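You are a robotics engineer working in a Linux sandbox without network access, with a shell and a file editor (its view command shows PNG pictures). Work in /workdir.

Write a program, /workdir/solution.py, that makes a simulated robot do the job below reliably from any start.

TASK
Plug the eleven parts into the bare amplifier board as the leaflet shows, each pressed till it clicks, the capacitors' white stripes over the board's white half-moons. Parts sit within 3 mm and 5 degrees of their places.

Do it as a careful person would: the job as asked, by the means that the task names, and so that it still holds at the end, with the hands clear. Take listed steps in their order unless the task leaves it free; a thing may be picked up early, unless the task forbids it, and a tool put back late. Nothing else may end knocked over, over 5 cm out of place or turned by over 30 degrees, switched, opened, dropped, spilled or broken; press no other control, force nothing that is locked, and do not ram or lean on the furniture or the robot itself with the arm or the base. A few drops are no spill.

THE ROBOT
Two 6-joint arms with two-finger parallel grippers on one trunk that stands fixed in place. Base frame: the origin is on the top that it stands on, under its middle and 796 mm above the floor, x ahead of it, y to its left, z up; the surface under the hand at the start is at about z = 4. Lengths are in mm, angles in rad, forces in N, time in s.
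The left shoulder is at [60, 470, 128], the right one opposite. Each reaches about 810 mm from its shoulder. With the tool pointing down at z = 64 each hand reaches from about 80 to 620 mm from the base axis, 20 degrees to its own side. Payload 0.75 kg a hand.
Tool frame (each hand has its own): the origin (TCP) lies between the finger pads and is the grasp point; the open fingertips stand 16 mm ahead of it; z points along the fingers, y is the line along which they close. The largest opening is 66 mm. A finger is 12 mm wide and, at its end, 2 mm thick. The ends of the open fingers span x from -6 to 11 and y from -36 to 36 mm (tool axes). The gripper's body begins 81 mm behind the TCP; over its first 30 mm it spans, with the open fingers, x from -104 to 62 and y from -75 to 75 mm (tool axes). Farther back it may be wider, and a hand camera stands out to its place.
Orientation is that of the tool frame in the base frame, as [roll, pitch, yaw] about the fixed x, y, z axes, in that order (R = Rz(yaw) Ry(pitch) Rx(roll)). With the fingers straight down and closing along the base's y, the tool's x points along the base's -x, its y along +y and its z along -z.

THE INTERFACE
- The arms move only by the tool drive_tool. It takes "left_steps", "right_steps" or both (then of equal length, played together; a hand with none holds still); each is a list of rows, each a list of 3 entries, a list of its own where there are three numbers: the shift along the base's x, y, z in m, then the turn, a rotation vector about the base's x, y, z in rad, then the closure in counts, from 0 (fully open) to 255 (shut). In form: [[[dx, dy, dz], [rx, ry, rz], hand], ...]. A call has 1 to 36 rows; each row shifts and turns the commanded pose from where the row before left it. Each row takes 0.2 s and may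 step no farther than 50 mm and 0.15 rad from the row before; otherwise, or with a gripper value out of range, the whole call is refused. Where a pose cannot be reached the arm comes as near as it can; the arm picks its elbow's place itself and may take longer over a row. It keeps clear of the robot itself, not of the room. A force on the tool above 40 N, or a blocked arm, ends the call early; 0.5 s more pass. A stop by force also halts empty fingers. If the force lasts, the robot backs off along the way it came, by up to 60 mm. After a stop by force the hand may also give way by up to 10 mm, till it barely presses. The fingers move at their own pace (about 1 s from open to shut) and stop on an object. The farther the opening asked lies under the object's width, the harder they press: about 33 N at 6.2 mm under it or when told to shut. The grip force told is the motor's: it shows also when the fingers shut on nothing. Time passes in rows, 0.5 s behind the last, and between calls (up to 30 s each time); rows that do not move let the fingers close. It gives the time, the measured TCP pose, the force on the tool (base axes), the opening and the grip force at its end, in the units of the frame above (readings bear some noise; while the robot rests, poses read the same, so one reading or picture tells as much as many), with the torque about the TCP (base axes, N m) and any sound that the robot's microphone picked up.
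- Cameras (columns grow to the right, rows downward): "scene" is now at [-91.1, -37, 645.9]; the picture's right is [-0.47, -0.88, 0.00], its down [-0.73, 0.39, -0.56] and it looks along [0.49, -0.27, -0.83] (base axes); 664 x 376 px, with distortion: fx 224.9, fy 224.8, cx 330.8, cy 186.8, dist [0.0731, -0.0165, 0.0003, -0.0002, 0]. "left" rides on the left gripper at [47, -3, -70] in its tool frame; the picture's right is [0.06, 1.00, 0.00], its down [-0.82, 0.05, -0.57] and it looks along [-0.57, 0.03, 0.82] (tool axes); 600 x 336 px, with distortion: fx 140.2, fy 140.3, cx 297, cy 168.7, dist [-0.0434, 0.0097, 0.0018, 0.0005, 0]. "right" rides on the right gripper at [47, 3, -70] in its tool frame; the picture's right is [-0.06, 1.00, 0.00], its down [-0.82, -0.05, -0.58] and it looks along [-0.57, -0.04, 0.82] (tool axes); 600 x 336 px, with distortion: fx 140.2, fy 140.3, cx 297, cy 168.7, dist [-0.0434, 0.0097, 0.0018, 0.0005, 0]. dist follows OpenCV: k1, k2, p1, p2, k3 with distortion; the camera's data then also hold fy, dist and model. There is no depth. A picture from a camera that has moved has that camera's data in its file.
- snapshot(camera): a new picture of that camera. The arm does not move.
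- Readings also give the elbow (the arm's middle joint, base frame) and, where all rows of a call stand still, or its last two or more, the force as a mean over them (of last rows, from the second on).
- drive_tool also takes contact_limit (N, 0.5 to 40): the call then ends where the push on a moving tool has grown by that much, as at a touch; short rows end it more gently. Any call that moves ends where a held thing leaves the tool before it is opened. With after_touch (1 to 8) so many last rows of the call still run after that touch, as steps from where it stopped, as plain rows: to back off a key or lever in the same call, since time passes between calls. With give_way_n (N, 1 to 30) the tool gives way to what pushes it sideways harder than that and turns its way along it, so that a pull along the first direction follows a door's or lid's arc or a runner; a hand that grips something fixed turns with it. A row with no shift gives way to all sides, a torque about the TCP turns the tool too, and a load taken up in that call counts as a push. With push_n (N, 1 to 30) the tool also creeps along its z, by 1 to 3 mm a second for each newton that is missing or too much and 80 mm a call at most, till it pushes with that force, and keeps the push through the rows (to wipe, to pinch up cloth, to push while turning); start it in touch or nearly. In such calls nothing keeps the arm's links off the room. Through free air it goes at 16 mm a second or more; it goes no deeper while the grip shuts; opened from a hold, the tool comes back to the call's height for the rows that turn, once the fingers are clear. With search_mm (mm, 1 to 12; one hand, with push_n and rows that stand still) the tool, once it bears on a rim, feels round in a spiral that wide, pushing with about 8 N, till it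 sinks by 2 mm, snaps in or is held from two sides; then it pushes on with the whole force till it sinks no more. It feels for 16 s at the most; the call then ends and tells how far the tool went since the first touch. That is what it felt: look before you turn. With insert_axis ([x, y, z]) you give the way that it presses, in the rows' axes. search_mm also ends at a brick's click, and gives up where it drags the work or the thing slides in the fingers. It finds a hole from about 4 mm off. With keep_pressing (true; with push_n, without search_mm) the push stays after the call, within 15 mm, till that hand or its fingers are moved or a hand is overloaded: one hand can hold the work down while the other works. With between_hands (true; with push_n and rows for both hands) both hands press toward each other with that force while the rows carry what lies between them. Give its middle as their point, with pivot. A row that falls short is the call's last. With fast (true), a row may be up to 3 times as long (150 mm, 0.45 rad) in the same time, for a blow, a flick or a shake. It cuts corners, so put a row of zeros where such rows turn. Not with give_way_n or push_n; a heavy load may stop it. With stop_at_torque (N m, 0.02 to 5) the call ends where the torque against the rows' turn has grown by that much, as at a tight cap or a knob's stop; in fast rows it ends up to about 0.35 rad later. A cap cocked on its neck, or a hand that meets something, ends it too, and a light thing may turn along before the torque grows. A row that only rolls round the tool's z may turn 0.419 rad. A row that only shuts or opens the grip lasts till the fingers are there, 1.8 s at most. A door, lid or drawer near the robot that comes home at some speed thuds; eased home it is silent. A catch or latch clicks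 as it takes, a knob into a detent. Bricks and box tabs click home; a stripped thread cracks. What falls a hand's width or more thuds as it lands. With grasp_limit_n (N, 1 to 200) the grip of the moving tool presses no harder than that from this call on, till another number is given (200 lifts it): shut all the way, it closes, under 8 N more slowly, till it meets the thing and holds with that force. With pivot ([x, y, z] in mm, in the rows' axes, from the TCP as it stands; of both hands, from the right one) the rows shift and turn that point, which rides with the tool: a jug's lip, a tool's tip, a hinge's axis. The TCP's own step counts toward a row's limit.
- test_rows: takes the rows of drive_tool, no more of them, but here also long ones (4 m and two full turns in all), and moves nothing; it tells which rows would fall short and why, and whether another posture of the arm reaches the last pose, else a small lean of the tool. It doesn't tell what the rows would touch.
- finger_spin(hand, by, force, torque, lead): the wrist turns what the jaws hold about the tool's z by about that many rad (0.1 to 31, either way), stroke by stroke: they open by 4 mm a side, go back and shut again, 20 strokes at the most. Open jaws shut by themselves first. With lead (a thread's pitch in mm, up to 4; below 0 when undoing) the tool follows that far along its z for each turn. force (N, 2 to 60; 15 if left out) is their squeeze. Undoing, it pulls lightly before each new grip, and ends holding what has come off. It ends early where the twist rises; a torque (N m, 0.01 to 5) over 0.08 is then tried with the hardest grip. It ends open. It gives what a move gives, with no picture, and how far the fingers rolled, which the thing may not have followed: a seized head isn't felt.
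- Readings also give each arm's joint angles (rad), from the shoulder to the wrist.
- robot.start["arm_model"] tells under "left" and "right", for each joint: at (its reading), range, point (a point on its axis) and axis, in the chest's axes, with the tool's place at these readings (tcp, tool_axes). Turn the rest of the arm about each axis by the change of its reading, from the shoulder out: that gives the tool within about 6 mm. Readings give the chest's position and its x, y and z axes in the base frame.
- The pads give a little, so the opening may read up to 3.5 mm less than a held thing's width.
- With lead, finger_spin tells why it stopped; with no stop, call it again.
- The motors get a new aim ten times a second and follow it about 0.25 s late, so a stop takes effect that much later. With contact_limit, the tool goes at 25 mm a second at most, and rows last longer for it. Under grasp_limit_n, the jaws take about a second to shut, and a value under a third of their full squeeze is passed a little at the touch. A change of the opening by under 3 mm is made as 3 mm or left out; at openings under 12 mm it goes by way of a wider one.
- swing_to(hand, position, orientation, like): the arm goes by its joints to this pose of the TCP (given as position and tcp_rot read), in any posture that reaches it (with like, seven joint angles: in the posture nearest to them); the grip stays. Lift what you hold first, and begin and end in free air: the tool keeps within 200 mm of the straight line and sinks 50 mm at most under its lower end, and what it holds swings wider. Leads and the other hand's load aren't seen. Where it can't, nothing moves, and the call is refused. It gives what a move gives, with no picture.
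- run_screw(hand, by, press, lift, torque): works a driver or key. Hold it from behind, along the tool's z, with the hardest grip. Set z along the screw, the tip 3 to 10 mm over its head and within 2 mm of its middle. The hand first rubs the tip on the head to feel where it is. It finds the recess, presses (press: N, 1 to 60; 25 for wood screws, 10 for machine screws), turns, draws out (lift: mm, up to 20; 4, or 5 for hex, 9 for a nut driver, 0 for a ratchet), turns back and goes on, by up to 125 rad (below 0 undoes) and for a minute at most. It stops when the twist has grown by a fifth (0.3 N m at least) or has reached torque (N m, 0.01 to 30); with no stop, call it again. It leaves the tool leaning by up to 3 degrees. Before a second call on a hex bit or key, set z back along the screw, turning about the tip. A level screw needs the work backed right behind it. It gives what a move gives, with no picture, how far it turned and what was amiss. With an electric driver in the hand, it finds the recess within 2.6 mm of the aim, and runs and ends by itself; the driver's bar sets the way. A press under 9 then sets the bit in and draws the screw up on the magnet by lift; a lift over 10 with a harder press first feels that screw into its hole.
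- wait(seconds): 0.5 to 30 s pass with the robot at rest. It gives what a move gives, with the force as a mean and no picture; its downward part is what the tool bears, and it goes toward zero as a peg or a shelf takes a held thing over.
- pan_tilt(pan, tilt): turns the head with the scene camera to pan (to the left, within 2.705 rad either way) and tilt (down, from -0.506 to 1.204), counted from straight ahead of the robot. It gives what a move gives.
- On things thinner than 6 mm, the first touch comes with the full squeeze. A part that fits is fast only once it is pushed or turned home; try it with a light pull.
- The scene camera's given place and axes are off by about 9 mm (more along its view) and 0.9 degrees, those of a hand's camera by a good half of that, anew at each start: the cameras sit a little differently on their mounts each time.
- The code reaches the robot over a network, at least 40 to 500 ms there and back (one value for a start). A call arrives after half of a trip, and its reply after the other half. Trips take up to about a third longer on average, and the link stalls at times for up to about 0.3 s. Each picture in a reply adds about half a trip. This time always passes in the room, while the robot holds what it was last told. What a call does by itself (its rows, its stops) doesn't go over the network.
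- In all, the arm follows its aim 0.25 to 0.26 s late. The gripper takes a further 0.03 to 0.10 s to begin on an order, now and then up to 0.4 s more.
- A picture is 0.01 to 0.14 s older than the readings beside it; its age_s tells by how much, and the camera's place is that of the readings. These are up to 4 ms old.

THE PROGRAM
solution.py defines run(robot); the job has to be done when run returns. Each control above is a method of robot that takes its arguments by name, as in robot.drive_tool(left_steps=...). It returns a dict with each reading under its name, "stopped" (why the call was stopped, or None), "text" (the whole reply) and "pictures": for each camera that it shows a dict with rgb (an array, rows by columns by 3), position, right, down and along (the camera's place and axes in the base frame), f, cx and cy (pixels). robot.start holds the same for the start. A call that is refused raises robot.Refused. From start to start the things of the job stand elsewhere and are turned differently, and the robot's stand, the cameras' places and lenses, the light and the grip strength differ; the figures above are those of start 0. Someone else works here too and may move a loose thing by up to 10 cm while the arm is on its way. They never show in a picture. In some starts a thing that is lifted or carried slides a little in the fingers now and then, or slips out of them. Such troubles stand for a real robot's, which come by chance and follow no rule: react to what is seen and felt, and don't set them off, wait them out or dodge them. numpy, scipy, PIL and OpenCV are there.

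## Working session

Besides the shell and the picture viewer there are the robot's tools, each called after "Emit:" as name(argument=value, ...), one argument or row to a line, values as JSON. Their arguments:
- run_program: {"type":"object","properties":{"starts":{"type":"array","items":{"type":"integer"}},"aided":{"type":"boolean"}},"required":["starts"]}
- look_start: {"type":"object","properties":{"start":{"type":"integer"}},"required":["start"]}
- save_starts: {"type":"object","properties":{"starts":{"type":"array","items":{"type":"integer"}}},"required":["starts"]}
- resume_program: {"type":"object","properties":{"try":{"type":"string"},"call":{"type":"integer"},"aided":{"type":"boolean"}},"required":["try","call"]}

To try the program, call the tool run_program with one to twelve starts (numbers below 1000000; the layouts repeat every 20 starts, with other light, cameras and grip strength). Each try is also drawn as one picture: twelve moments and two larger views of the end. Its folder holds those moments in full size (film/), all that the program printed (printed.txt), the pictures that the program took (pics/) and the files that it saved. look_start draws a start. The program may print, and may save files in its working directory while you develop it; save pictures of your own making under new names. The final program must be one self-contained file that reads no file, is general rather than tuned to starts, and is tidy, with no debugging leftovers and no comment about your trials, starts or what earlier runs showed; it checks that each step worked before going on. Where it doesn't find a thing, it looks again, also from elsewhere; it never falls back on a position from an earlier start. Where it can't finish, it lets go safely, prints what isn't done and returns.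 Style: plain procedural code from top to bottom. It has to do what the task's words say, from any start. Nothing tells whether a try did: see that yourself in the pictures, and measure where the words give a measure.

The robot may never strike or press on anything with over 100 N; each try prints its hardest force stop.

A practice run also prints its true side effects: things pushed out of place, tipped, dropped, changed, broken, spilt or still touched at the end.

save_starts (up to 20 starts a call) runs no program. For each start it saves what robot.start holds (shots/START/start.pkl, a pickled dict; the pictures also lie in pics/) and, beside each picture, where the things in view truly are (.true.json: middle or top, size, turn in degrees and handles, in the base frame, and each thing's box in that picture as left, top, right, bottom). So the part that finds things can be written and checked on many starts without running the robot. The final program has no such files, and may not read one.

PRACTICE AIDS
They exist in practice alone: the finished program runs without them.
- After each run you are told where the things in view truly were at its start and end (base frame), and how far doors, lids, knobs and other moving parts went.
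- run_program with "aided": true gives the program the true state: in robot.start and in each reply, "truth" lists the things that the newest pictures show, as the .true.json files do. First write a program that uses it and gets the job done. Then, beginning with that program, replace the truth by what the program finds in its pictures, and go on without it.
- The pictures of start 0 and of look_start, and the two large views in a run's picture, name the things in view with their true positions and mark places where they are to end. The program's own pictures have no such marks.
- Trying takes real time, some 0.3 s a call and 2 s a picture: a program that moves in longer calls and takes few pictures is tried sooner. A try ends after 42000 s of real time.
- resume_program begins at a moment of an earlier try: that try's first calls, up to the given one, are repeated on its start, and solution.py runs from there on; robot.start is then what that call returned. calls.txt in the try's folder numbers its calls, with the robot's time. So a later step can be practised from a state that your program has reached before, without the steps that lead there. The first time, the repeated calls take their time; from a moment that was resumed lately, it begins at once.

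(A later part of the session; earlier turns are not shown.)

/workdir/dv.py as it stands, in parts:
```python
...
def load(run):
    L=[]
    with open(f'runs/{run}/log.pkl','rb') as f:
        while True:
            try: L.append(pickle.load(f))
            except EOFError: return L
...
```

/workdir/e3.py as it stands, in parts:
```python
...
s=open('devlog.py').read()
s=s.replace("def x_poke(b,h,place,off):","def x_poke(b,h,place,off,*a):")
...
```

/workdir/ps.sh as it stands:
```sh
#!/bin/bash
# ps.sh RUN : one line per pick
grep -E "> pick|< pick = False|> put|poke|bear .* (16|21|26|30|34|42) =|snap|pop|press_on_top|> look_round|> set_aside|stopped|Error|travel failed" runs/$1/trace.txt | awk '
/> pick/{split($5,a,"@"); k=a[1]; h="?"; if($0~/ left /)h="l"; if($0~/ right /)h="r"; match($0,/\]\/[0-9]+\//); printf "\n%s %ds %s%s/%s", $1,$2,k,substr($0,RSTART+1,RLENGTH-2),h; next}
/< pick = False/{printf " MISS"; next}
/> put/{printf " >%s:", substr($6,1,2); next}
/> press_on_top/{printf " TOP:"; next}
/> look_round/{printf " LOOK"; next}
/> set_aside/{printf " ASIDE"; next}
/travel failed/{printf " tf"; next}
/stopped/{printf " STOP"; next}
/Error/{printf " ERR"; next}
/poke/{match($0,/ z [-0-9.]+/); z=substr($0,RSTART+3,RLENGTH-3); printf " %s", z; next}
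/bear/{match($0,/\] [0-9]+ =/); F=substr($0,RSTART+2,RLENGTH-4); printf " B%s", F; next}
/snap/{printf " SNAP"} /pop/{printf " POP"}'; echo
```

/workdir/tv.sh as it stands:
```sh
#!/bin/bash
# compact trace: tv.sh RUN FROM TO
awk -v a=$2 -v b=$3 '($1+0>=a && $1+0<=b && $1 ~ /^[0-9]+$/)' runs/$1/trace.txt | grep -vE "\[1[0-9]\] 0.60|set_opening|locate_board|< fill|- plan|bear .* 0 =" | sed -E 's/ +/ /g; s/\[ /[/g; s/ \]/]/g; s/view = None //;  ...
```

```bash
cd /workdir && for s in 82 83 87 88 81 86; do echo == $s; awk '/> pick tall/{n++} n==1' runs/013_start$s/trace.txt | grep -E "> pick|measure_grip|bear|poke|lower miss" | head -12 | sed -E 's/ +/ /g; s/view = None //; s/boardT[^ ]* [^ ]* [^ ]* //; s/toolx.*//' | cut -c1-150; done
```

```text
== 82
 73 125.9 > pick tall @T[ 384.3 -259.6 15.8]/0/-179 right T[-2.4 2.4 30.5]/180/-45 18.00
 80 170.7 lower miss [-0.7 0.5 -0.6] [0.8, 0.0, 1.8]
 83 173.6 - measure_grip right [-0.3 0.3 -0. ] [0. 0. 0.] op 16.4 g1.96 m0.40 n889 TR d[ 0.5 -0.3 0.1] yaw 0 (90) tilt 0/0
 86 182.4 - measure_grip right [-0.3 -0.2 -0. ] [-0. 0. 0.] op 16.4 g1.43 m0.38 n891 TR d[-0.1 -0.3 0.3] yaw -0 (-90) tilt 1/0
 89 189.3 - bear right [ 1.06 0.08 29.52] 10 0.00 = True moved [-0.1 0. -0.2] F [1.2, 1.5, 13.9] yaw -47.3
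 89 189.3 - poke right [4.20 0 0] 4 = [ 3.18 0.35 -0. ] z 5.4 F [1.2, 1.5, 13.9] 
 90 189.3 - measure_grip right [0.3 0. 0. ] [-0. 0. 0.] op 16.4 g1.45 m0.38 n901 TR d[-0.3 0.3 0.5] yaw 1 (-90) tilt 1/0
 92 195.3 - bear right [ 1.41 0.13 28.9 ] 10 0.00 = True moved [ 0.3 -0. -1.5] F [3.9, 3.0, 15.3] yaw -47.7
 92 195.3 - poke right [ 0.51 -0.18 0. ] = [ 0.81 0.19 -0.01] z 5.1 F [3.9, 3.0, 15.3] 
 93 196.4 - bear right [ 1.41 0.13 28.9 ] 10 0.00 = True moved [-0.1 -0. 0. ] F [1.2, 2.5, 15.9] yaw -47.8
 95 202.2 - bear right [ 1.41 0.13 28.9 ] 10 0.00 = True moved [-0.2 -0.5 -1.9] F [1.4, 1.1, 12.2] yaw -44.6
 95 202.2 - poke right [ 0.56 -0.19 0.05] = [ 1.37 -1.18 0.05] z 5.2 F [1.4, 1.1, 12.2] 
== 83
 71 120.3 > pick tall @T[ 383.3 -350. 15.8]/0/178 right T[-3.6 3.6 22. ]/180/-45 18.00
 78 164.9 lower miss [-0.2 0.9 -0.2] [-0.1, 0.3, 1.7]
 81 167.5 - measure_grip right [0.1 0.2 0. ] [0. 0. 0.] op 16.4 g1.16 m0.92 n1119 TR d[-1.2 -0.4 0.9] yaw 0 (89) tilt 0/0
 84 176.0 - measure_grip right [-0.3 -0.1 0. ] [-0. 0. 0.] op 16.4 g1.41 m0.56 n1107 TR d[0.6 0.2 0.2] yaw -0 (-90) tilt 0/0
 87 182.1 - bear right [ 3.91 0.11 21.38] 10 0.00 = True moved [ 0. -0. -0.1] F [0.4, -0.5, 14.7] yaw -46.8
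 87 182.1 - poke right 25.2]/0/0 [4.20 0 0] 4 = [2.91 0.37 0. ] z 5.6 F [0.4, -0.5, 14.7] 
 88 182.1 - measure_grip right [0.3 0.1 0. ] [-0. 0. 0.] op 16.4 g1.21 m0.89 n1095 TR d[-0. -0.3 0.5] yaw -0 (-90) tilt 0/0
 90 187.4 - bear right [ 4.18 0.18 20.94] 10 0.00 = True moved [ 0. -0.3 -1.6] F [2.3, 0.8, 11.5] yaw -46.8
 90 187.4 - poke right 25.3]/0/0 [ 0.64 -0.18 0. ] = [0.03 0.05 0. ] z 4.9 F [2.3, 0.8, 11.5] 
 91 188.4 - bear right [ 4.18 0.18 20.94] 10 0.00 = True moved [-0. -0. -0.1] F [4.2, 2.8, 12.5] yaw -46.9
 93 193.4 - bear right [ 4.18 0.18 20.94] 10 0.00 = True moved [ 0. -0.6 -1. ] F [4.5, 3.6, 12.2] yaw -44.3
 93 193.4 - poke right 25.3]/0/0 [ 0.64 -0.28 0.05] = [-0.03 -0.74 0.05] z 5.7 F [4.5, 3.6, 12.2] 
== 87
 73 140.1 > pick tall @T[ 380.2 -294. 15.6]/0/-176 right T[-3.6 3.6 22. ]/180/-45 18.00
 80 186.3 lower miss [ 0.1 -2.5 -0.3] [1.9, 0.1, 1.7]
 81 191.6 lower miss [ 1. -2. -1.3] [1.6, 0.3, 2.6]
 84 194.7 - measure_grip right [-0.5 0.3 0. ] [0. 0. 0.] op 16.5 g1.56 m0.49 n911 TR d[-1. 0. 0.4] yaw -0 (96) tilt 0/0
 87 204.2 - measure_grip right [-0.1 -0. 0. ] [-0. 0. 0.] op 16.5 g1.44 m0.45 n908 TR d[ 0.7 -0.3 -0.2] yaw -1 (-90) tilt 0/0
 90 211.7 - bear right [ 5.42 0.23 20.22] 10 0.00 = True moved [0. 0. 0.] F [1.8, 1.1, 18.3] yaw -46.9
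 90 211.7 - poke right 25. ]/0/0 [4.20 0 0] 4 = [3.85 0.28 0. ] z 5.5 F [1.8, 1.1, 18.3] 
 91 211.7 - measure_grip right [0.2 0. 0. ] [-0. 0. 0.] op 16.5 g1.48 m0.41 n914 TR d[ 0.1 -0.5 0.5] yaw -0 (-90) tilt 0/0
 93 218.1 - bear right [ 5.64 0.25 19.71] 10 0.00 = True moved [ 0.1 -0.5 -1.5] F [3.6, 2.8, 12.4] yaw -47.3
 93 218.1 - poke right 24.8]/0/0 [ 0.17 -0.14 0. ] = [ 0.11 -0.01 -0. ] z 5.3 F [3.6, 2.8, 12.4] 
 94 219.3 - bear right [ 5.64 0.25 19.71] 10 0.00 = True moved [ 0.1 -0.1 -1.3] F [3.5, 3.9, 14.3] yaw -47.3
 96 225.0 - bear right [ 5.64 0.25 19.71] 10 0.00 = True moved [-0.2 -0.5 -1.6] F [3.7, 4.3, 14.8] yaw -45.0
== 88
 67 133.9 > pick tall @T[ 389.8 -360.5 15.9]/0/178 right T[-2.4 2.4 30.5]/180/-45 18.00
 74 180.8 lower miss [-0.9 2. 0.3] [0.8, 1.5, 1.6]
 75 185.2 lower miss [-0.5 0.7 0.8] [1.0, -0.3, 1.5]
 78 188.4 - measure_grip right [0.1 0.1 0. ] [-0. -0. 0.] op 16.4 g1.36 m0.89 n1024 TR d[3. 0.2 0.2] yaw 1 (90) tilt 0/0
 81 197.8 - measure_grip right [-0.4 -0. 0. ] [0. 0. 0.] op 16.4 g1.51 m0.55 n1020 TR d[-0.3 0.7 0.1] yaw 2 (-89) tilt 0/0
 84 204.9 - bear right [ 3.35 0.11 29.5 ] 10 0.00 = True moved [-0. -0.4 -0.5] F [-1.1, -1.0, 13.0] yaw -48.6
 84 204.9 - poke right 25.2]/0/-1 [4.20 0 0] 4 = [ 3.48 -0.39 -0. ] z 5.7 F [-1.1, -1.0, 13.0] 
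 85 204.9 - measure_grip right [ 0.2 -0.1 0. ] [-0. 0. 0.] op 16.4 g1.49 m0.58 n1023 TR d[0.2 0.8 0.5] yaw 1 (-90) tilt 0/0
 87 211.4 - bear right [ 3.53 0.05 29.16] 10 0.00 = True moved [-0.1 0.1 -0.6] F [4.2, 3.5, 15.6] yaw -49.0
 87 211.4 - poke right 25.4]/0/-1 [0.36 0.2 0. ] = [ 0.57 -1.25 -0.01] z 4.7 F [4.2, 3.5, 15.6] 
 88 212.6 - bear right [ 3.53 0.05 29.16] 10 0.00 = True moved [ 0. 0. -0.1] F [5.4, 5.6, 16.6] yaw -49.0
 90 218.2 - bear right [ 3.53 0.05 29.16] 10 0.00 = True moved [-0.3 -0.1 -2.1] F [1.5, 1.6, 13.8] yaw -46.7
== 81
 73 121.8 > pick tall @T[ 390.6 -262.3 15.8]/0/177 right T[-1.2 1.2 30.5]/180/-45 18.00
 80 166.1 lower miss [-1. 0.3 0.3] [1.0, 0.3, 2.5]
 83 168.9 - measure_grip right [-0. 0.2 0. ] [-0. -0. 0.] op 16.5 g1.92 m0.40 n690 TR d[ 1.2 -0.3 -0.2] yaw 1 (88) tilt 0/0
 86 177.7 - measure_grip right [-0.3 -0.2 -0. ] [-0. 0. 0.] op 16.5 g1.56 m0.51 n691 TR d[ 0.3 0.1 -0.6] yaw 0 (-90) tilt 0/0
 89 184.1 - bear right [-0.35 -0.01 29.92] 10 0.00 = True moved [-0.1 0. -0. ] F [0.5, 1.3, 13.9] yaw -47.8
 89 184.1 - poke right [4.20 0 0] 4 = [ 4.42 -0.37 -0.01] z 5.8 F [0.5, 1.3, 13.9] 
 90 184.1 - measure_grip right [0.1 0.1 0. ] [-0. 0. 0.] op 16.5 g1.50 m0.50 n696 TR d[ 0.6 -0.2 0.5] yaw 1 (-90) tilt 0/0
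 92 190.1 - bear right [-0.28 0.04 29.76] 10 0.00 = True moved [-0.1 -0.1 -2.4] F [2.6, 2.7, 12.1] yaw -47.7
 92 190.1 - poke right [-0.11 0.19 0. ] = [ 0.21 -0.26 -0. ] z 3.1 F [2.6, 2.7, 12.1] 
 93 191.1 - bear right [-0.28 0.04 29.76] 10 0.00 = True moved [ 0.1 -0.3 -3.1] F [1.3, 1.3, 11.8] yaw -47.6
 96 192.9 - measure_grip right [-0.1 -0.1 -0. ] [ 0. 0. -0.] op 16.5 g1.82 m0.48 n695 TR d[ 1.8 1. -2.1] yaw -5 (-90) tilt 1/1
 99 195.8 - measure_grip right [-0.1 0.1 -0. ] [-0. 0. 0.] op 16.3 g1.55 m0.60 n676 TR d[ 3.2 1.5 -6.9] yaw -2 (-92) tilt 3/2
== 86
 73 131.4 > pick tall @T[ 389.7 -259.2 15.7]/0/-179 right T[-2.4 2.4 30.5]/180/-45 18.00
 80 176.9 lower miss [ 0.7 -0.9 0. ] [1.1, 0.1, 2.3]
 83 179.8 - measure_grip right [-0.3 0.2 0. ] [ 0. -0. 0.] op 16.5 g1.95 m0.33 n753 TR d[2.2 0.5 0.1] yaw 1 (90) tilt 0/0
 86 189.2 - measure_grip right [-0.3 -0.1 0. ] [-0. 0. 0.] op 16.5 g1.64 m0.38 n753 TR d[ 0.4 -0.1 0.2] yaw 1 (-90) tilt 0/0
 89 196.5 - bear right [ 3.74 0.04 29.26] 10 0.00 = True moved [-0.1 -0. -0.1] F [-0.1, 0.9, 14.3] yaw -47.3
 89 196.5 - poke right [4.20 0 0] 4 = [ 4.45 -1.09 0. ] z 5.8 F [-0.1, 0.9, 14.3] 
 90 196.5 - measure_grip right [0. 0. 0.] [-0. 0. 0.] op 16.5 g1.52 m0.41 n752 TR d[-0.4 -0.2 0.5] yaw 1 (-90) tilt 1/0
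 92 202.8 - bear right [ 3.76 0.05 29.1 ] 10 0.00 = True moved [ 0.1 -0.5 -3.2] F [3.8, 3.3, 13.3] yaw -47.6
 92 202.8 - poke right ]/0/0 [-0.13 0.55 0. ] = [-0.4 0.09 -0. ] z 3.5 F [3.8, 3.3, 13.3] 
 93 203.9 - bear right [ 3.76 0.05 29.1 ] 10 0.00 = True moved [-0. -0.2 -0.9] F [2.9, 4.6, 16.2] yaw -47.7
 96 205.8 - measure_grip right [ 0.1 -0.1 -0. ] [0. 0. 0.] op 16.5 g1.76 m0.33 n750 TR d[ 1.5 2.1 -2. ] yaw 4 (-90) tilt 1/1
 99 209.2 - measure_grip right [0. 0. 0.] [0. 0. 0.] op 16.5 g1.73 m0.33 n751 TR d[ 1.6 3.7 -0.2] yaw 4 (-87) tilt 0/1
```

```bash
cd /workdir && cat src/60_plan.py
```

```text
# ---------------------------------------------------------------- planning grasps and regrasps

CONTACT = np.array([3.4, 0, 12])
GRIP_ROOM = 6.0
PAD_GIVE = 1.2


def roll_of(form, placed):
    """The turn about its axis by which a lying round part is off a flat side, in degrees."""
    return np.degrees(np.arctan2(placed[2, 1], placed[2, 0])) if form['round'] and abs(placed[2, 2]) < 0.7 else 0.0


def grasps(form, placed):
    """The tool's poses in a part's frame, with the width gripped and the drawback of each."""
    depth, width, height = form['size']
    azimuths = np.arange(0, 360, 22.5 if form['round'] else 90)
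    spins = np.array([turn('z', roll_of(form, placed) + azimuth) for azimuth in azimuths])
    levels = [(level, 0.02 * max(level - 10, 0) + 0.1 * (level > height - 5)) for level in np.linspace(min(height / 2, 10), height - 4, 3)]
    asides = (0, -1.7, 1.7) if form['round'] else (0, -1.7, 1.7, -3.4, 3.4)
    rows = [(shift(aside, 0, level) @ turn('y', angle), drawback + 0.01 * aside**2, 0)
            for (level, drawback), aside, angle in itertools.product(levels, asides, range(0, 360, 15))]
    rows += [(shift(0, 0, (height - PIN_LENGTH) / 2) @ turn('x', side) @ turn('z', skew) @ shift(aside, 0, up) @ turn('y', angle),
              0.8 + 0.05 * aside**2 + 0.1 * up + 0.04 * abs(skew), 1)
             for side, skew, aside, up, angle in itertools.product((90, -90), (0, -12, 12, -22, 22), (0, -1.7, 1.7), (0, 1.5),
                                                                   range(-30, 31, 15))]
    frames, drawbacks, endwise = (np.array(column) for column in zip(*rows))
    widths = np.where(endwise, height + PIN_LENGTH, np.where(azimuths % 180 == 0, width, depth)[:, None])
    tools = spins[:, None] @ frames @ DOWN @ shift(*-CONTACT)
    return tools.reshape(-1, 4, 4), widths.ravel(), np.tile(drawbacks, len(spins))


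def clearance_maps(part):
    heights = height_map(part)
    return {margin: widened(heights, margin) for margin in (-3, -1.5, 0, 1.5, 3, 6, 12)}


def crowding(tools, widths, maps):
    """The drawback of having the gripper at these poses, from how near it comes to things."""
    costs = np.full(len(tools), np.inf)
    for margin, room, cost in ((3, 3, 1.0), (6, 6, 0.25), (12, 11, 0.0)):
        chosen = np.flatnonzero(np.isfinite(costs) | (margin == 3))
        costs[chosen[headroom(maps[margin], tools[chosen], BODY_POINTS) > room]] = cost
    for width in np.unique(widths):
        chosen = np.flatnonzero((widths == width) & np.isfinite(costs))
        extra = np.full(len(tools), np.inf)
        for margin, room, cost in ((-3, -1, 5.0), (-1.5, 0, 2.5), (0, 0.5, 1.0), (1.5, 1, 0.35), (3, 1.5, 0.1), (6, 3, 0.0)):
            chosen = chosen[headroom(maps[margin], tools[chosen], finger_points(width + GRIP_ROOM)) > room]
            extra[chosen] = cost
        costs += np.where(widths == width, extra, 0)
    return costs


def awkwardness(hand, tools):
    """The drawback of an arm's posture at these poses."""
    joints = joints_for(hand, tools)
    stretch = np.maximum(0, 0.9 - joints[:, 2]) + np.maximum(0, 0.7 - joints[:, 4])
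    costs = 0.6 * stretch + 0.02 * joints[:, 3] ** 2 + 0.01 * joints[:, 5] ** 2
    return np.where(reachable(joints, 0.07) & reachable(joints_for(hand, shift(z=45) @ tools), 0.04), costs, np.inf)


def ratings(placed, on_board, tools, widths, maps):
    """The cost of holding a part at a pose by each of these grasps, for each hand."""
    tools = placed @ tools
    leans = np.degrees(np.arccos(np.clip(-tools[:, 2, 2], -1, 1)))
    chosen = np.flatnonzero((leans < 54) & (abs(tools[:, 2, 1]) < 0.42))
    costs = np.full((2, len(tools)), np.inf)
    costs[:, chosen] = [awkwardness(hand, tools[chosen]) for hand in HANDS]
    chosen = np.flatnonzero(np.isfinite(costs).any(0))
    costs[:, chosen] += 0.5 + (2.5 if on_board else 0.15) * (leans[chosen] / 45) ** 2 + 2 * tools[chosen, 2, 1] ** 2 \
        + crowding(tools[chosen], widths[chosen], maps)
    return costs


def place_pose(place):
    """The pose of a part at a place, which goes with the board or with its stand."""
    return (place['stand']['pose'] if 'stand' in place else WORLD['board' if place['kind'] == 'board' else 'bench']) @ place['local']


def board_places(part, site):
    return [{'kind': 'board', 'site': site, 'local': shift(*SITES[site][1:3]) @ turn('z', angle), 'cost': 0.0}
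            for angle in part['shape']['turns']]


def slot_places(part, maps):
    """The free places where a part can be stood in a slot."""
    limit = STAND_SIZE[1] - part['shape']['size'][1] / 2 - 5
    places = [{'kind': 'slot', 'stand': stand, 'local': shift(x, y) @ turn('z', angle), 'cost': 0.2 + abs(y) / 600}
              for stand, x, y, angle in itertools.product(WORLD['stands'], SLOTS, np.linspace(-limit, limit, 6), (0, 180))]
    return [place for place in places if headroom(maps[6], place_pose(place), part['shape']['body']) > -2]


def side_attitudes(part, yaws):
    """The attitudes of a part on its side that suit its grasps."""
    return [turn('z', yaw) @ turn('y', 90) @ turn('z', roll - roll_of(part['shape'], part['pose']))
            for roll, yaw in itertools.product(range(0, 360, 90), yaws)]


def groove_places(part, maps):
    """The free places where a round part can be laid along a slot, which keeps it from rolling."""
    form = part['shape']
    places = [{'kind': 'groove', 'stand': stand, 'cost': 0.1,
               'local': shift(x, y, form['size'][0] / 2) @ lying @ shift(*-form['middle'])}
              for stand, x, y, lying in itertools.product(WORLD['stands'], SLOTS, (-45, 0, 45), side_attitudes(part, (90, -90)))]
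    return [place for place in places if form['round'] and headroom(maps[6], place_pose(place), form['hull']) > -2]


def table_spots(heights):
    """Free spots on the table in front of the board, one on each side and one in the middle."""
    ring = np.c_[np.r_[arc(12, np.arange(0, 360, 45)), arc(26, np.arange(0, 360, 20))], np.zeros(26)]
    spots = []
    for ys in ((200, 160, 230), (120, 90, 60), (-110, -150, -70)):
        points = apply(WORLD['bench'], corners((-170, -200, -130), ys, [TABLE_TOP]))
        spots += [point for point in points if headroom(heights, shift(*point), ring) > -2][:1]
    return spots


def table_places(part, maps):
    """Free places on the table where a part can be laid on a side."""
    form, places = part['shape'], []
    for point, lying in itertools.product(table_spots(maps[12]), side_attitudes(part, range(0, 360, 45))):
        tall = np.ptp(apply(lying, form['body'])[:, 2]) - form['size'].min()
        places.append({'kind': 'table', 'local': inverse(WORLD['bench']) @ laid(form, lying, point),
                       'cost': 0.01 * tall + 2 * form['round']})
    return places


def plan(part, site):
    """The cheapest way of a part to its site, by as many regrasps as it takes.

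    Gives the hand and the grasp to begin with, and the places to choose from, each with the cost that remains from there.
    """
    maps = clearance_maps(part)
    tools, widths, drawbacks = grasps(part['shape'], part['pose'])
    start = ratings(part['pose'], False, tools, widths, maps) + drawbacks
    for hand, grasp in part['failed']:
        start[HANDS.index(hand)] += 1.5 * (np.linalg.norm(tools[:, :3, :3] - grasp[:3, :3], axis=(1, 2)) < 0.5)
    places, costs = [], []
    for more, enough in ((board_places(part, site), 2.3), (slot_places(part, maps), 3.3), (groove_places(part, maps), 6.0 * part['shape']['round']),
                         (table_places(part, maps), np.inf)):
        places += more
        costs += [ratings(place_pose(place), place['kind'] == 'board', tools, widths, maps) for place in more]
        table = np.array(costs)
        final = np.array([place['kind'] == 'board' for place in places])
        remaining = np.where(final, 0, np.inf)
        for _ in range(4):
            onward = (table + remaining[:, None, None]).min(0)
            remaining = np.where(final, 0, (table + drawbacks + onward).min((1, 2)) + [place['cost'] for place in places])
        totals = start + (table + remaining[:, None, None]).min(0)
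        if totals.min() < enough:
            break
    for place, cost in zip(places, remaining):
        place['remaining'] = cost
    side, index = np.unravel_index(np.argmin(totals), totals.shape)
    return {'cost': totals.min(), 'hand': HANDS[side], 'grasp': tools[index], 'width': widths[index], 'places': places}


def destination(hand, part, places):
    """The best of the places for a part as it is held, or None."""
    maps, tools, widths = clearance_maps(part), inverse(part['in hand'])[None], np.array([ARM[hand]['opening'] + PAD_GIVE])
    costs = [place['remaining'] + ratings(place_pose(place), place['kind'] == 'board', tools, widths, maps)[HANDS.index(hand), 0]
             for place in places]
    return places[int(np.argmin(costs))] if np.isfinite(min(costs)) else None
```

```bash
cd /workdir && ./tv.sh 012_start62 312 365 | cut -c1-130; ./tv.sh 012_start62 448 475 | cut -c1-130
```

```text
312 792.5 lower miss [0.1 0.9 -0.1] [0.2, -0.4, 1.1]
314 795.7 < pick = True 
315 795.7 - measure_grip right [-0.1 0.2 0.] [0 0 0.] op 16.5 g1.61 m0.45 n745 g1.62 m0.44 n746
315 795.7 > put right boardT[392.8 -99.6 25.3]/0/0
318 805.5 - measure_grip right [-0.4 -0.2 -0.] [0 0 0.] op 16.5 g1.51 m0.35 n744 g1.48 m0.42 n745
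318 805.5 - track_board view 12 = True [-0.5 0.8 -0.3] [0 0 -0.1]
320 811.7 - poke right [4.20 0 0] = [5.18 0.4 -0.] z 5.6 F [-0.3, -1.6, 12.9] 
321 811.7 - measure_grip right [0.2 0 0.] [0 0 0.] op 16.5 g1.60 m0.37 n751 g1.60 m0.37 n750
321 811.7 - track_board view 3 = True [-0.2 -0.2 0.6] [0 0 -0.1]
322 817.0 - poke right [-0.53 -0.18 -0.] = [-0.15 -1.28 -0.01] z 5.4 F [-0.8, -1.1, 15.6] 
323 818.9 - bear right [3.29 0.01 30.72] 21 = True moved [-0.9 0.2 -1.5] F [3.5, 4.3, 24.8]
324 820.1 - bear right [3.29 0.01 30.72] 16 = True moved [0 -0.1 0.] F [4.4, 5.5, 22.6]
325 821.5 - bear right [3.29 0.01 30.72] 21 = True moved [-0.1 0.1 -1.1] F [3.7, 5.0, 24.4]
326 823.0 - bear right [3.29 0.01 30.72] 26 = True moved [-0.2 0.1 -2.3] F [4.3, 5.0, 26.9]
327 824.4 - bear right [3.29 0.01 30.72] 30 = True moved [0.2 0 -5.4] F [4.7, 6.2, 25.6]
330 830.2 < put = True 
330 830.2 > press_on_top tall @T[392.1 -99.1 25.6]/0/0
334 835.9 - track_board view 12 = True [-0.1 0.1 -0.2] [0 0 0.1]
336 842.2 lower miss [8.4 -1. 3.8] [4.6, 3.3, 14.7]
337 847.1 lower miss [6.3 -0.4 4.5] [4.1, 2.2, 16.4]
338 851.9 lower miss [1.7 3.9 5.1] [0.7, 0.7, 16.6]
339 856.8 lower miss [4.5 -0.6 4.8] [-0.1, -2.0, 13.9]
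340 858.2 - bear right [3.4 0 16.] 16 = True moved [-0.1 -0.3 -0.1] F [0.5, 1.5, 23.1]
341 859.6 - bear right [3.4 0 16.] 21 = True moved [-2.9 0 -0.2] F [-2.5, -0.3, 23.6]
342 861.0 - bear right [3.4 0 16.] 26 = True moved [-5.3 0.5 -0.6] F [-1.2, 0.8, 35.8]
343 862.5 - bear right [3.4 0 16.] 30 = True moved [-6.4 0.8 -4.7] F [-0.3, 1.5, 33.3]
344 864.0 !! right None stopped in row 3 (right hand): the force on the tool passed its limit at 45 N (the readings are from after
344 864.0 - bear right [3.4 0 16.] 34 = False moved [-1.8 0.5 1.2] F [-2.1, -2.5, -0.3]
345 865.8 < press_on_top = False 
345 865.8 > press_on_top tall @T[392. -98.9 25.4]/0/0
349 869.3 - track_board view 12 = True [0.1 0 0.2] [0 0 -0.1]
351 875.4 lower miss [4.9 0.5 1.7] [3.2, 0.5, 13.7]
352 880.2 lower miss [2.8 0.3 1.5] [-0.9, -0.5, 12.2]
353 881.9 - bear right [3.4 0 16.] 16 = True moved [0 -0.3 -0.3] F [1.5, 1.4, 22.0]
354 883.3 - bear right [3.4 0 16.] 21 = True moved [-0.3 0 -0.2] F [0.2, 0.4, 25.1]
355 884.7 !! right snap None 
355 884.7 - bear right [3.4 0 16.] 26 = True moved [-1. -0.1 -2.7] F [3.9, 2.8, 28.7]
356 887.1 < press_on_top = True 
356 887.1 > fill 10
356 887.1 > look_round
359 892.6 - track_board view 110 = True [-1.3 -0.9 -0.2] [0 0 2.]
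449 1121.7 < pick = True 
450 1121.7 - measure_grip right [0 0 0.] [0 0 0.8] op 16.5 g1.67 m0.40 n750 g1.62 m0.48 n751
450 1121.7 > put right boardT[392. -137.3 24.5]/0/0
452 1129.7 - measure_grip right [-0.4 -0.1 -0.] [0 0 0.7] op 16.5 g1.59 m0.34 n751 g1.57 m0.35 n751
452 1129.7 - track_board view 12 = False [0 0 0.] [0 0 0.]
454 1136.1 - track_board view 110 = False [0 0 0.] [0 0 0.]
457 1140.8 - track_board view 110 = False [0 0 0.] [0 0 0.]
459 1145.2 - track_board view 110 = False [0 0 0.] [0 0 0.]
461 1148.9 - track_board view 110 = True [-0.3 0.2 -0.2] [0 0 -0.2]
465 1164.1 - poke right [4.20 0 0] = [3.05 0.73 -0.] z 6.0 F [-2.0, -2.1, 15.8] 
466 1164.1 - measure_grip right [0 0 -0.] [0 0 -0.3] op 16.5 g1.54 m0.37 n746 g1.53 m0.38 n747
466 1164.1 - track_board view 3 = True [-0.4 0 0.7] [0 0 0.1]
467 1169.4 - poke right [0.54 -0.35 -0.] = [0.11 -0.4 -0.01] z 5.3 F [-1.2, -3.0, 15.7] 
468 1171.3 - bear right [2.22 -0.15 30.72] 21 = True moved [-0.5 -0.2 -0.9] F [4.8, 3.9, 25.0]
469 1172.5 - bear right [2.22 -0.15 30.72] 16 = True moved [-0.1 0 -0.1] F [3.7, 3.8, 22.8]
470 1174.0 - bear right [2.22 -0.15 30.72] 21 = True moved [-0.2 -0.3 -0.9] F [3.1, 4.3, 24.3]
471 1175.4 - bear right [2.22 -0.15 30.72] 26 = True moved [-0.3 0.4 -1.9] F [5.1, 4.9, 26.6]
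472 1176.9 - bear right [2.22 -0.15 30.72] 30 = True moved [-0.1 0.2 -3.6] F [4.7, 5.5, 26.8]
475 1182.8 < put = True 
475 1182.8 > press_on_top tall @T[391.3 -137.2 25.]/0/0
```

```bash
cd /workdir && for s in 61 65 60 67 63; do echo == $s; ./ps.sh 012_start$s | cut -c1-170 | grep -E "tall|blue|relay|film|choke"; done
```

```text
== 61
118 241s relay/0/r >bo: 5.9 4.4 SNAP B21
138 277s relay/0/l >bo: 5.0 6.0 4.4 SNAP B21
161 325s film/0/r >bo: 5.2 4.2 B21 B16 SNAP B21
186 375s choke/0/r >bo: 6.5 4.9 SNAP B21
217 438s blue/90/l >gr:
240 489s blue/91/r >bo: 3.4 3.1 4.7 B21 B16 B21 B26 SNAP B30
307 628s tall/0/r >bo: 5.7 3.5 SNAP B16
328 671s tall/0/r >bo: 5.1 4.9 SNAP B21
== 65
115 232s relay/0/r >bo: 5.8 4.4 SNAP B21
135 264s relay/0/l >bo: 5.9 4.1 SNAP B21
157 308s film/0/r >bo: 6.1 4.0 SNAP B21
178 350s choke/0/r >bo: 6.1 1.3 B16 B21 B26 B30 TOP: B16 SNAP B21
220 433s blue/89/r >gr:
248 511s blue/90/r >bo: 4.0 5.6 5.4 4.9 B21 B16 B21 B26 SNAP B30
366 747s tall/0/r >bo: 5.3 5.1 B21 4.5 B21 B16 B21 B26 B30 TOP: LOOK
433 876s tall/90/l >sl: 3.4 3.2 0.3
455 949s tall/0/r >bo: 4.8 6.8 5.9 5.9 5.5 5.2 B21 4.7 B21 4.4 B21 >bo: 4.5 5.8 5.9 5.8 5.8 5.8 5.7 5.7 >bo: >bo: ASIDE LOOK
585 1272s tall/90/r >gr:
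613 1347s tall/91/r >sl: 5.1 0.0
634 1390s tall/0/r >bo: 5.6 4.4 SNAP B21
654 1435s tall/91/r >gr:
677 1489s tall/91/r >sl: 4.1 0.1
700 1541s tall/0/r >bo: 5.0 5.5 5.3 5.0 4.7 B21 4.1 B21 4.1
== 60
128 281s relay/0/r >bo: 5.6 4.7 B21 B16 SNAP B21
157 351s relay/76/l >bo: 5.8 5.4 SNAP B21
183 410s film/179/l >ta:
208 477s film/90/r >bo: 6.1 6.0 6.0 6.0 5.9 5.9 5.8 5.8 >sl: 5.2 0.5
249 585s film/0/r >bo: 5.7 5.3 B21 B16 B21 SNAP B26
272 627s choke/0/r >bo: 5.7 1.2 SNAP B16
299 688s blue/90/r MISS
309 725s blue/91/l >gr:
335 798s blue/91/r >bo: 1.5 1.2 5.6 5.1 B21 4.5 B21 B16 B21 SNAP B26
407 960s tall/0/r >bo: 5.5 4.8 B21 B16 SNAP B21
430 1008s tall/0/r >bo: 4.7 5.0 SNAP B21
== 67
116 230s relay/0/r >bo: 5.3 5.1 B21 B16 B21 SNAP B26
139 268s relay/0/r >bo: 6.1 6.1 3.9 B16 SNAP B21
170 331s film/71/r >ta:
200 413s film/89/r >sl: 4.0 0.2
221 459s film/0/r >bo: 5.9 4.9 B21 B16 SNAP B21
243 497s choke/0/r >bo: 6.0 5.1 B21 SNAP B16
288 610s blue/90/r >bo: 4.1 4.6 SNAP B21
378 799s tall/0/r >bo: 5.3 5.3 B21 4.0 SNAP B21
401 848s tall/0/r >bo: 7.0 5.7 5.9 5.8 5.5 5.8 5.5 5.6 >bo: 4.3 6.0 5.9 5.9 5.9 5.7 5.5 5.5 >bo: 5.5 4.8 B21 4.3 B21 B16 B21 B26 B30 TOP: LOOK LOOK LOOK LOOK
== 63
110 220s relay/0/r >bo: 5.4 4.7 B21 B16 SNAP B21
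132 253s relay/0/r >bo: 5.7 3.5 B16 B21 SNAP B26
163 319s film/179/r >ta:
192 399s film/89/r >ta:
220 465s film/89/l >sl: 4.4 0.1
240 505s film/0/r >bo: 5.4 4.5 B21 B16 SNAP B21
264 549s choke/0/r >bo: 6.1 1.2 SNAP B16 LOOK
328 694s blue/88/r >gr:
358 773s blue/89/r >sl: 3.9 5.7 5.8 5.6 5.6 5.4 5.7 5.4 >sl: >sl: 5.5 5.1 5.7 5.7 5.6 5.4 5.6 5.7 >sl: ASIDE LOOK
454 1006s blue/90/r >gr:
481 1070s blue/89/r >bo: 3.5 3.7 5.7 5.6 5.5 5.6 5.4 5.4 5.6 >sl: >sl: 5.7 5.5 5.4 6.1 6.2 6.0 6.1 6.0 >sl: 5.8 5.7 5.9 5.8 5.8 5.8 5.7 5.9 ASIDE LOOK
584 1335s blue/90/r >gr:
612 1396s blue/91/r >sl: 2.1 2.4 0.1
636 1446s blue/0/r >bo: 6.5 4.1 B21 B16 SNAP B21
702 1572s tall/0/r >bo: 5.2 2.9
```

```bash
cd /workdir && cat st.py | head -40; cat > m1.py <<'EOF'
import pickle,sys,numpy as np
from scipy.spatial.transform import Rotation as R
np.set_printoptions(precision=2,suppress=True,linewidth=200)
f=open('runs/%s/log.pkl'%sys.argv[1],'rb'); a,b=int(sys.argv[2]),int(sys.argv[3]); n=0; last=None
while True:
    try: name,k,o=pickle.load(f)
    except EOFError: break
    n+=1
    if name!='drive_tool': continue
    h='left' if 'left_steps' in k else 'right'
    q=np.array(o[h+'_joint angles']); 
    if a<=n<=b:
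        rows=k[h+'_steps']; s=np.sum([r[0] for r in rows],0)*1000; t=np.degrees(np.sum([r[1] for r in rows],0))
        Rm=R.from_euler('xyz',o[h+'_tcp_rot'])
        print(n,len(rows),'cmd',s.round(1),t.round(1),'got',(np.array(o[h+'_position'])-last[0]).round(1),np.degrees((Rm*last[1].inv()).as_rotvec()).round(1),'M',o[h+'_moment'],'F',o[h+'_force'])
    last=np.array(o[h+'_position']),R.from_euler('xyz',o[h+'_tcp_rot'])
    if n>b: break
EOF
python3 m1.py 013_start82 88 111; python3 m1.py 013_start92 104 119
```

```text
import pickle, numpy as np, cv2, plain as S
from dv import save, sheet
np.set_printoptions(precision=2,suppress=True,linewidth=200)
def states(run):
    out=[]
    with open(f'runs/{run}/states.pkl','rb') as f:
        while True:
            try: out.append(pickle.load(f))
            except EOFError: return out
def pics(run):
    """call number -> (hand, picture, joints, opening)"""
    from dv import toolT
    out={}; i=0; last=None
    with open(f'runs/{run}/log.pkl','rb') as f:
        while True:
            try: n,k,o=pickle.load(f)
            except EOFError: return out
            i+=1
            if 'left_position' in o: last=o
            if n=='snapshot' and k['camera']!='scene':
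                h=k['camera']; p=o['pictures'][h]; out[i]=dict({a:p[a] for a in ('rgb','f','fy','cx','cy','dist')},hand=h,joints=S.backward(h,toolT(last,h)),opening=last[h+'_opening'],n=i)
def enter(st,heights=None):
    tag,n,A,W,H=pickle.loads(pickle.dumps(st))
    for h in S.HANDS:
        rays=S.ARM[h].get('rays'); S.ARM[h]=A[h]
        if rays is not None: S.ARM[h]['rays']=rays
    S.WORLD.clear(); S.WORLD.update(W)
    for p in W['parts']: p['shape']=S.SHAPES[p['shape']['kind']]
    if H is not None or heights is not None: S.WORLD['heights']=(H if H is not None else heights).astype(np.float32)
def view(P,n): return S.place_view(dict(P[n]))
def newrun():
    for h in S.HANDS: S.ARM[h].pop('rays',None)
def model(piece,form,placed):
    near,lab=S.cast(piece,form,placed); im=cv2.resize(np.clip(piece['colours']*220,0,255).astype(np.uint8),None,fx=4,fy=4,interpolation=cv2.INTER_CUBIC)
    lab=cv2.resize(lab.astype(np.uint8),im.shape[:2],interpolation=cv2.INTER_NEAREST); names=np.array([0]+[k+1 for k,s in enumerate(form['solids']) for _ in s['faces']])
    g=lab if len(form['solids'][0]['faces'])<8 else names[lab]
    e=(g!=np.roll(g,1,0))|(g!=np.roll(g,1,1)); o=im.copy(); o[e]=(255,0,255); return im,o
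88 15 cmd [-1.4  1.3 -9. ] [-0.   0.  -0.2] got [ 0.2  0.4 -8.6] [ 0.  -0.  -0.5] M [-0.1, 0.04, 0.01] F [-0.9, -0.5, 6.2]
89 4 cmd [ -3.8  -4.7 -12.4] [-1.5  1.2 -0. ] got [-0.2 -0.1 -0.2] [ 0.3 -0.1  0.1] M [0.06, -0.21, 0.03] F [1.2, 1.5, 13.9]
91 18 cmd [-0.2  4.5 11.5] [ 1.5 -1.2  0.1] got [-2.5 -0.1  0.3] [-0.2  0.1 -0.2] M [-0.08, 0.13, -0.05] F [0.9, 0.8, 5.0]
92 4 cmd [ -2.5  -4.7 -11.3] [-1.5  1.1 -0.2] got [ 0.2 -0.1 -1.5] [ 0.1 -0.1 -0.2] M [-0.1, 0.09, -0.06] F [3.9, 3.0, 15.3]
93 2 cmd [ 0.2 -0.1 -1.5] [ 0.1 -0.1 -0.2] got [-0.1  0.   0. ] [ 0.  -0.  -0.1] M [-0.07, 0.04, -0.02] F [1.2, 2.5, 15.9]
94 19 cmd [ 2.3  4.8 12.9] [ 1.3 -1.1  3.5] got [ 0.4 -1.4  2. ] [-0.   0.   3.6] M [-0.19, 0.11, -0.04] F [0.8, 2.1, 9.8]
95 4 cmd [ -2.   -6.1 -10.8] [-1.3  1.1 -0. ] got [-0.2 -0.5 -1.9] [ 0.1 -0.1 -0.3] M [0.23, -0.24, -0.13] F [1.4, 1.1, 12.2]
96 2 cmd [-0.2 -0.5 -1.9] [ 0.1 -0.1 -0.3] got [ 0.  -0.1  0. ] [ 0.1  0.1 -0.3] M [0.07, -0.22, -0.09] F [2.4, 3.1, 12.3]
97 19 cmd [ 2.3  6.6 12.7] [ 1.3 -0.7 -5.6] got [-0.2  0.8  1.3] [-0.3  0.1 -5.4] M [-0.16, 0.08, 0.08] F [-1.9, -3.3, 6.7]
98 4 cmd [ -2.5  -5.9 -11.4] [-1.4  1.  -0. ] got [-0.1  0.1 -1.8] [ 0.3 -0.2  0.7] M [-0.06, 0.01, 0.08] F [3.9, 5.0, 16.1]
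99 2 cmd [-0.1  0.  -1.8] [ 0.3 -0.1  0.7] got [ 0.1 -0.2 -0.5] [0.1 0.1 0.6] M [-0.09, 0.04, 0.11] F [3.6, 4.7, 16.2]
100 19 cmd [ 2.4  5.7 13.2] [ 1.1 -1.2  8.4] got [-0.9  1.4  3.1] [-0.4 -0.2  7.4] M [-0.17, 0.06, -0.13] F [0.2, -0.4, 9.1]
101 3 cmd [ -3.2  -4.5 -10.6] [-1.4  1.1 -0.3] got [-0.1 -0.3 -1.8] [ 0.1  0.  -0.8] M [-0.02, 0.01, -0.14] F [3.2, 3.4, 14.5]
102 2 cmd [-0.1 -0.3 -1.8] [ 0.1  0.  -0.8] got [ 0.2 -0.1 -0.1] [ 0.1  0.2 -0.5] M [-0.11, -0.01, -0.12] F [2.5, 2.9, 15.3]
103 19 cmd [ 3.5  4.9 12.4] [  1.4  -0.6 -10.8] got [0.3 0.7 1.3] [ -0.3   0.3 -10.2] M [-0.18, 0.06, 0.07] F [0.8, 0.3, 9.0]
104 4 cmd [ -3.   -4.3 -11.2] [-1.4  1.2  0.2] got [-0.2  0.1 -1.6] [ 0.1 -0.1  0.4] M [-0.06, -0.06, 0.06] F [4.2, 4.8, 13.5]
105 2 cmd [-0.2  0.1 -1.6] [ 0.1 -0.1  0.4] got [ 0.  -0.2 -0.2] [-0.   0.   0.4] M [-0.11, 0.01, 0.12] F [4.0, 4.6, 15.3]
106 19 cmd [ 3.   4.1 12.8] [ 1.2 -1.4  6.9] got [ 1.1 -0.8  1.1] [-0.2 -0.3  6.7] M [-0.17, 0.04, 0.01] F [-0.1, -0.4, 4.7]
107 4 cmd [ -1.9  -5.1 -11.9] [-1.5  1.1  0.2] got [ 0.1 -0.2 -0.7] [-0.   0.  -0.8] M [-0.15, 0.1, -0.15] F [2.4, 3.2, 16.3]
108 2 cmd [ 0.1 -0.2 -0.7] [-0.  -0.  -0.8] got [ 0.1 -0.1 -0.1] [ 0.2  0.1 -0.7] M [0.16, -0.11, -0.14] F [-1.3, -0.1, 13.5]
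109 19 cmd [ 1.9  5.3 12.6] [ 1.6 -0.9 -2.3] got [ 0.1 -1.1  1.5] [ 0.1 -0.1 -1.9] M [-0.15, 0.04, -0.04] F [0.2, 1.1, 6.8]
110 4 cmd [ -1.7  -6.5 -11.2] [-1.2  1.1 -0.2] got [ 0.3 -0.5 -2.5] [ 0.1 -0.  -0.4] M [-0.05, 0.03, -0.15] F [3.6, 3.9, 14.6]
111 2 cmd [ 0.3 -0.5 -2.5] [ 0.1 -0.  -0.4] got [ 0.2 -0.1 -0.1] [-0.   0.3 -0.4] M [-0.1, 0.09, -0.1] F [1.8, 2.8, 15.3]
104 18 cmd [-1.6  4.2 12. ] [ 1.6 -1.2  0. ] got [-3.8 -1.9 -0.3] [ 0.1 -0.1  0.1] M [-0.13, -0.01, 0.03] F [0.2, -0.5, 5.8]
105 4 cmd [ -2.3  -6.1 -12.6] [-1.5  1.1  0.1] got [-0.1  0.   0. ] [-0.  -0.1  0.1] M [0.14, -0.02, -0.01] F [-0.3, 1.1, 16.4]
106 2 cmd [-1.5 -1.6 -5.1] [-0.6  0.4  0.1] got [-0.1 -0.1  0. ] [0. 0. 0.] M [-0.01, 0.07, -0.02] F [4.1, 3.1, 20.9]
107 3 cmd [-0.5 -0.6 -1.3] [-0.1  0.3  2. ] got [-0.2  0.   0. ] [0.  0.  1.4] M [-0.05, 0.17, -0.02] F [3.3, 4.4, 22.2]
108 4 cmd [-0.1  0.1  0. ] [ 0.  -0.4 -4.6] got [ 0.1 -0.1 -0.1] [ 0.1 -0.2 -3.8] M [0.03, 0.1, 0.01] F [3.0, 3.0, 21.1]
109 5 cmd [-0.5 -0.7 -1.4] [-0.1  0.5  6.2] got [-0.2  0.1  0. ] [-0.1  0.3  5.9] M [0.07, 0.01, -0.03] F [1.5, 1.9, 21.9]
110 6 cmd [0.1 0.4 0. ] [-0.1 -0.6 -8.1] got [ 0.2 -0.3  0. ] [ 0.3 -0.4 -7.5] M [0.07, -0.08, 0.02] F [0.9, 0.8, 21.8]
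111 8 cmd [-0.5 -1.2 -1.3] [ 0.1  1.  11. ] got [-0.5  0.2  0.1] [-0.4  0.4 10.2] M [-0.02, 0.08, -0.02] F [3.1, 4.4, 24.1]
112 9 cmd [-0.   0.8  0.2] [ -0.3  -1.1 -13.3] got [ 0.5 -0.4 -0.7] [  0.4  -0.7 -12.7] M [0.13, -0.13, 0.0] F [1.2, 2.3, 20.9]
113 2 cmd [ 0.2 -0.7 -0.7] [ 0.2 -0.1  0.3] got [0. 0. 0.] [0. 0. 0.] M [0.09, -0.06, -0.04] F [0.5, 1.1, 21.5]
114 5 cmd [-1.6 -1.8 -5.1] [-0.4  1.   6.5] got [-0.5  0.1 -1.6] [-0.   0.3  6.3] M [0.0, 0.02, -0.02] F [5.0, 6.6, 24.8]
115 2 cmd [1.4 2.3 4.7] [ 0.8 -0.6 -0.2] got [ 0.   0.1 -0.1] [0.  0.  0.1] M [0.17, -0.12, 0.01] F [0.2, 0.9, 20.3]
116 3 cmd [-1.9 -2.  -6.4] [-0.7  0.6  0.1] got [ 0.  -0.3 -1.7] [ 0.1 -0.1  0. ] M [0.0, 0.1, -0.01] F [5.1, 6.4, 24.8]
117 2 cmd [-0.1 -0.4 -1.7] [ 0.1 -0.1  0. ] got [ 0.   0.5 -0.5] [ 0.1 -0.1  0.1] M [0.01, 0.09, -0.05] F [3.9, 5.8, 25.3]
118 3 cmd [-2.  -1.8 -6.8] [-0.6  0.5  0.1] got [-1.8  1.  -4.1] [ 0.2 -0.2  0.2] M [-0.02, -0.01, 0.01] F [4.7, 8.0, 23.9]
119 9 cmd [ 9.8 14.4 38.5] [ 4.8 -4.1  0.2] got [-0.2  0.1 -1. ] [-0.2  0.2 -0. ] M [-0.04, 0.12, 0.0] F [2.4, 3.1, 0.0]
```

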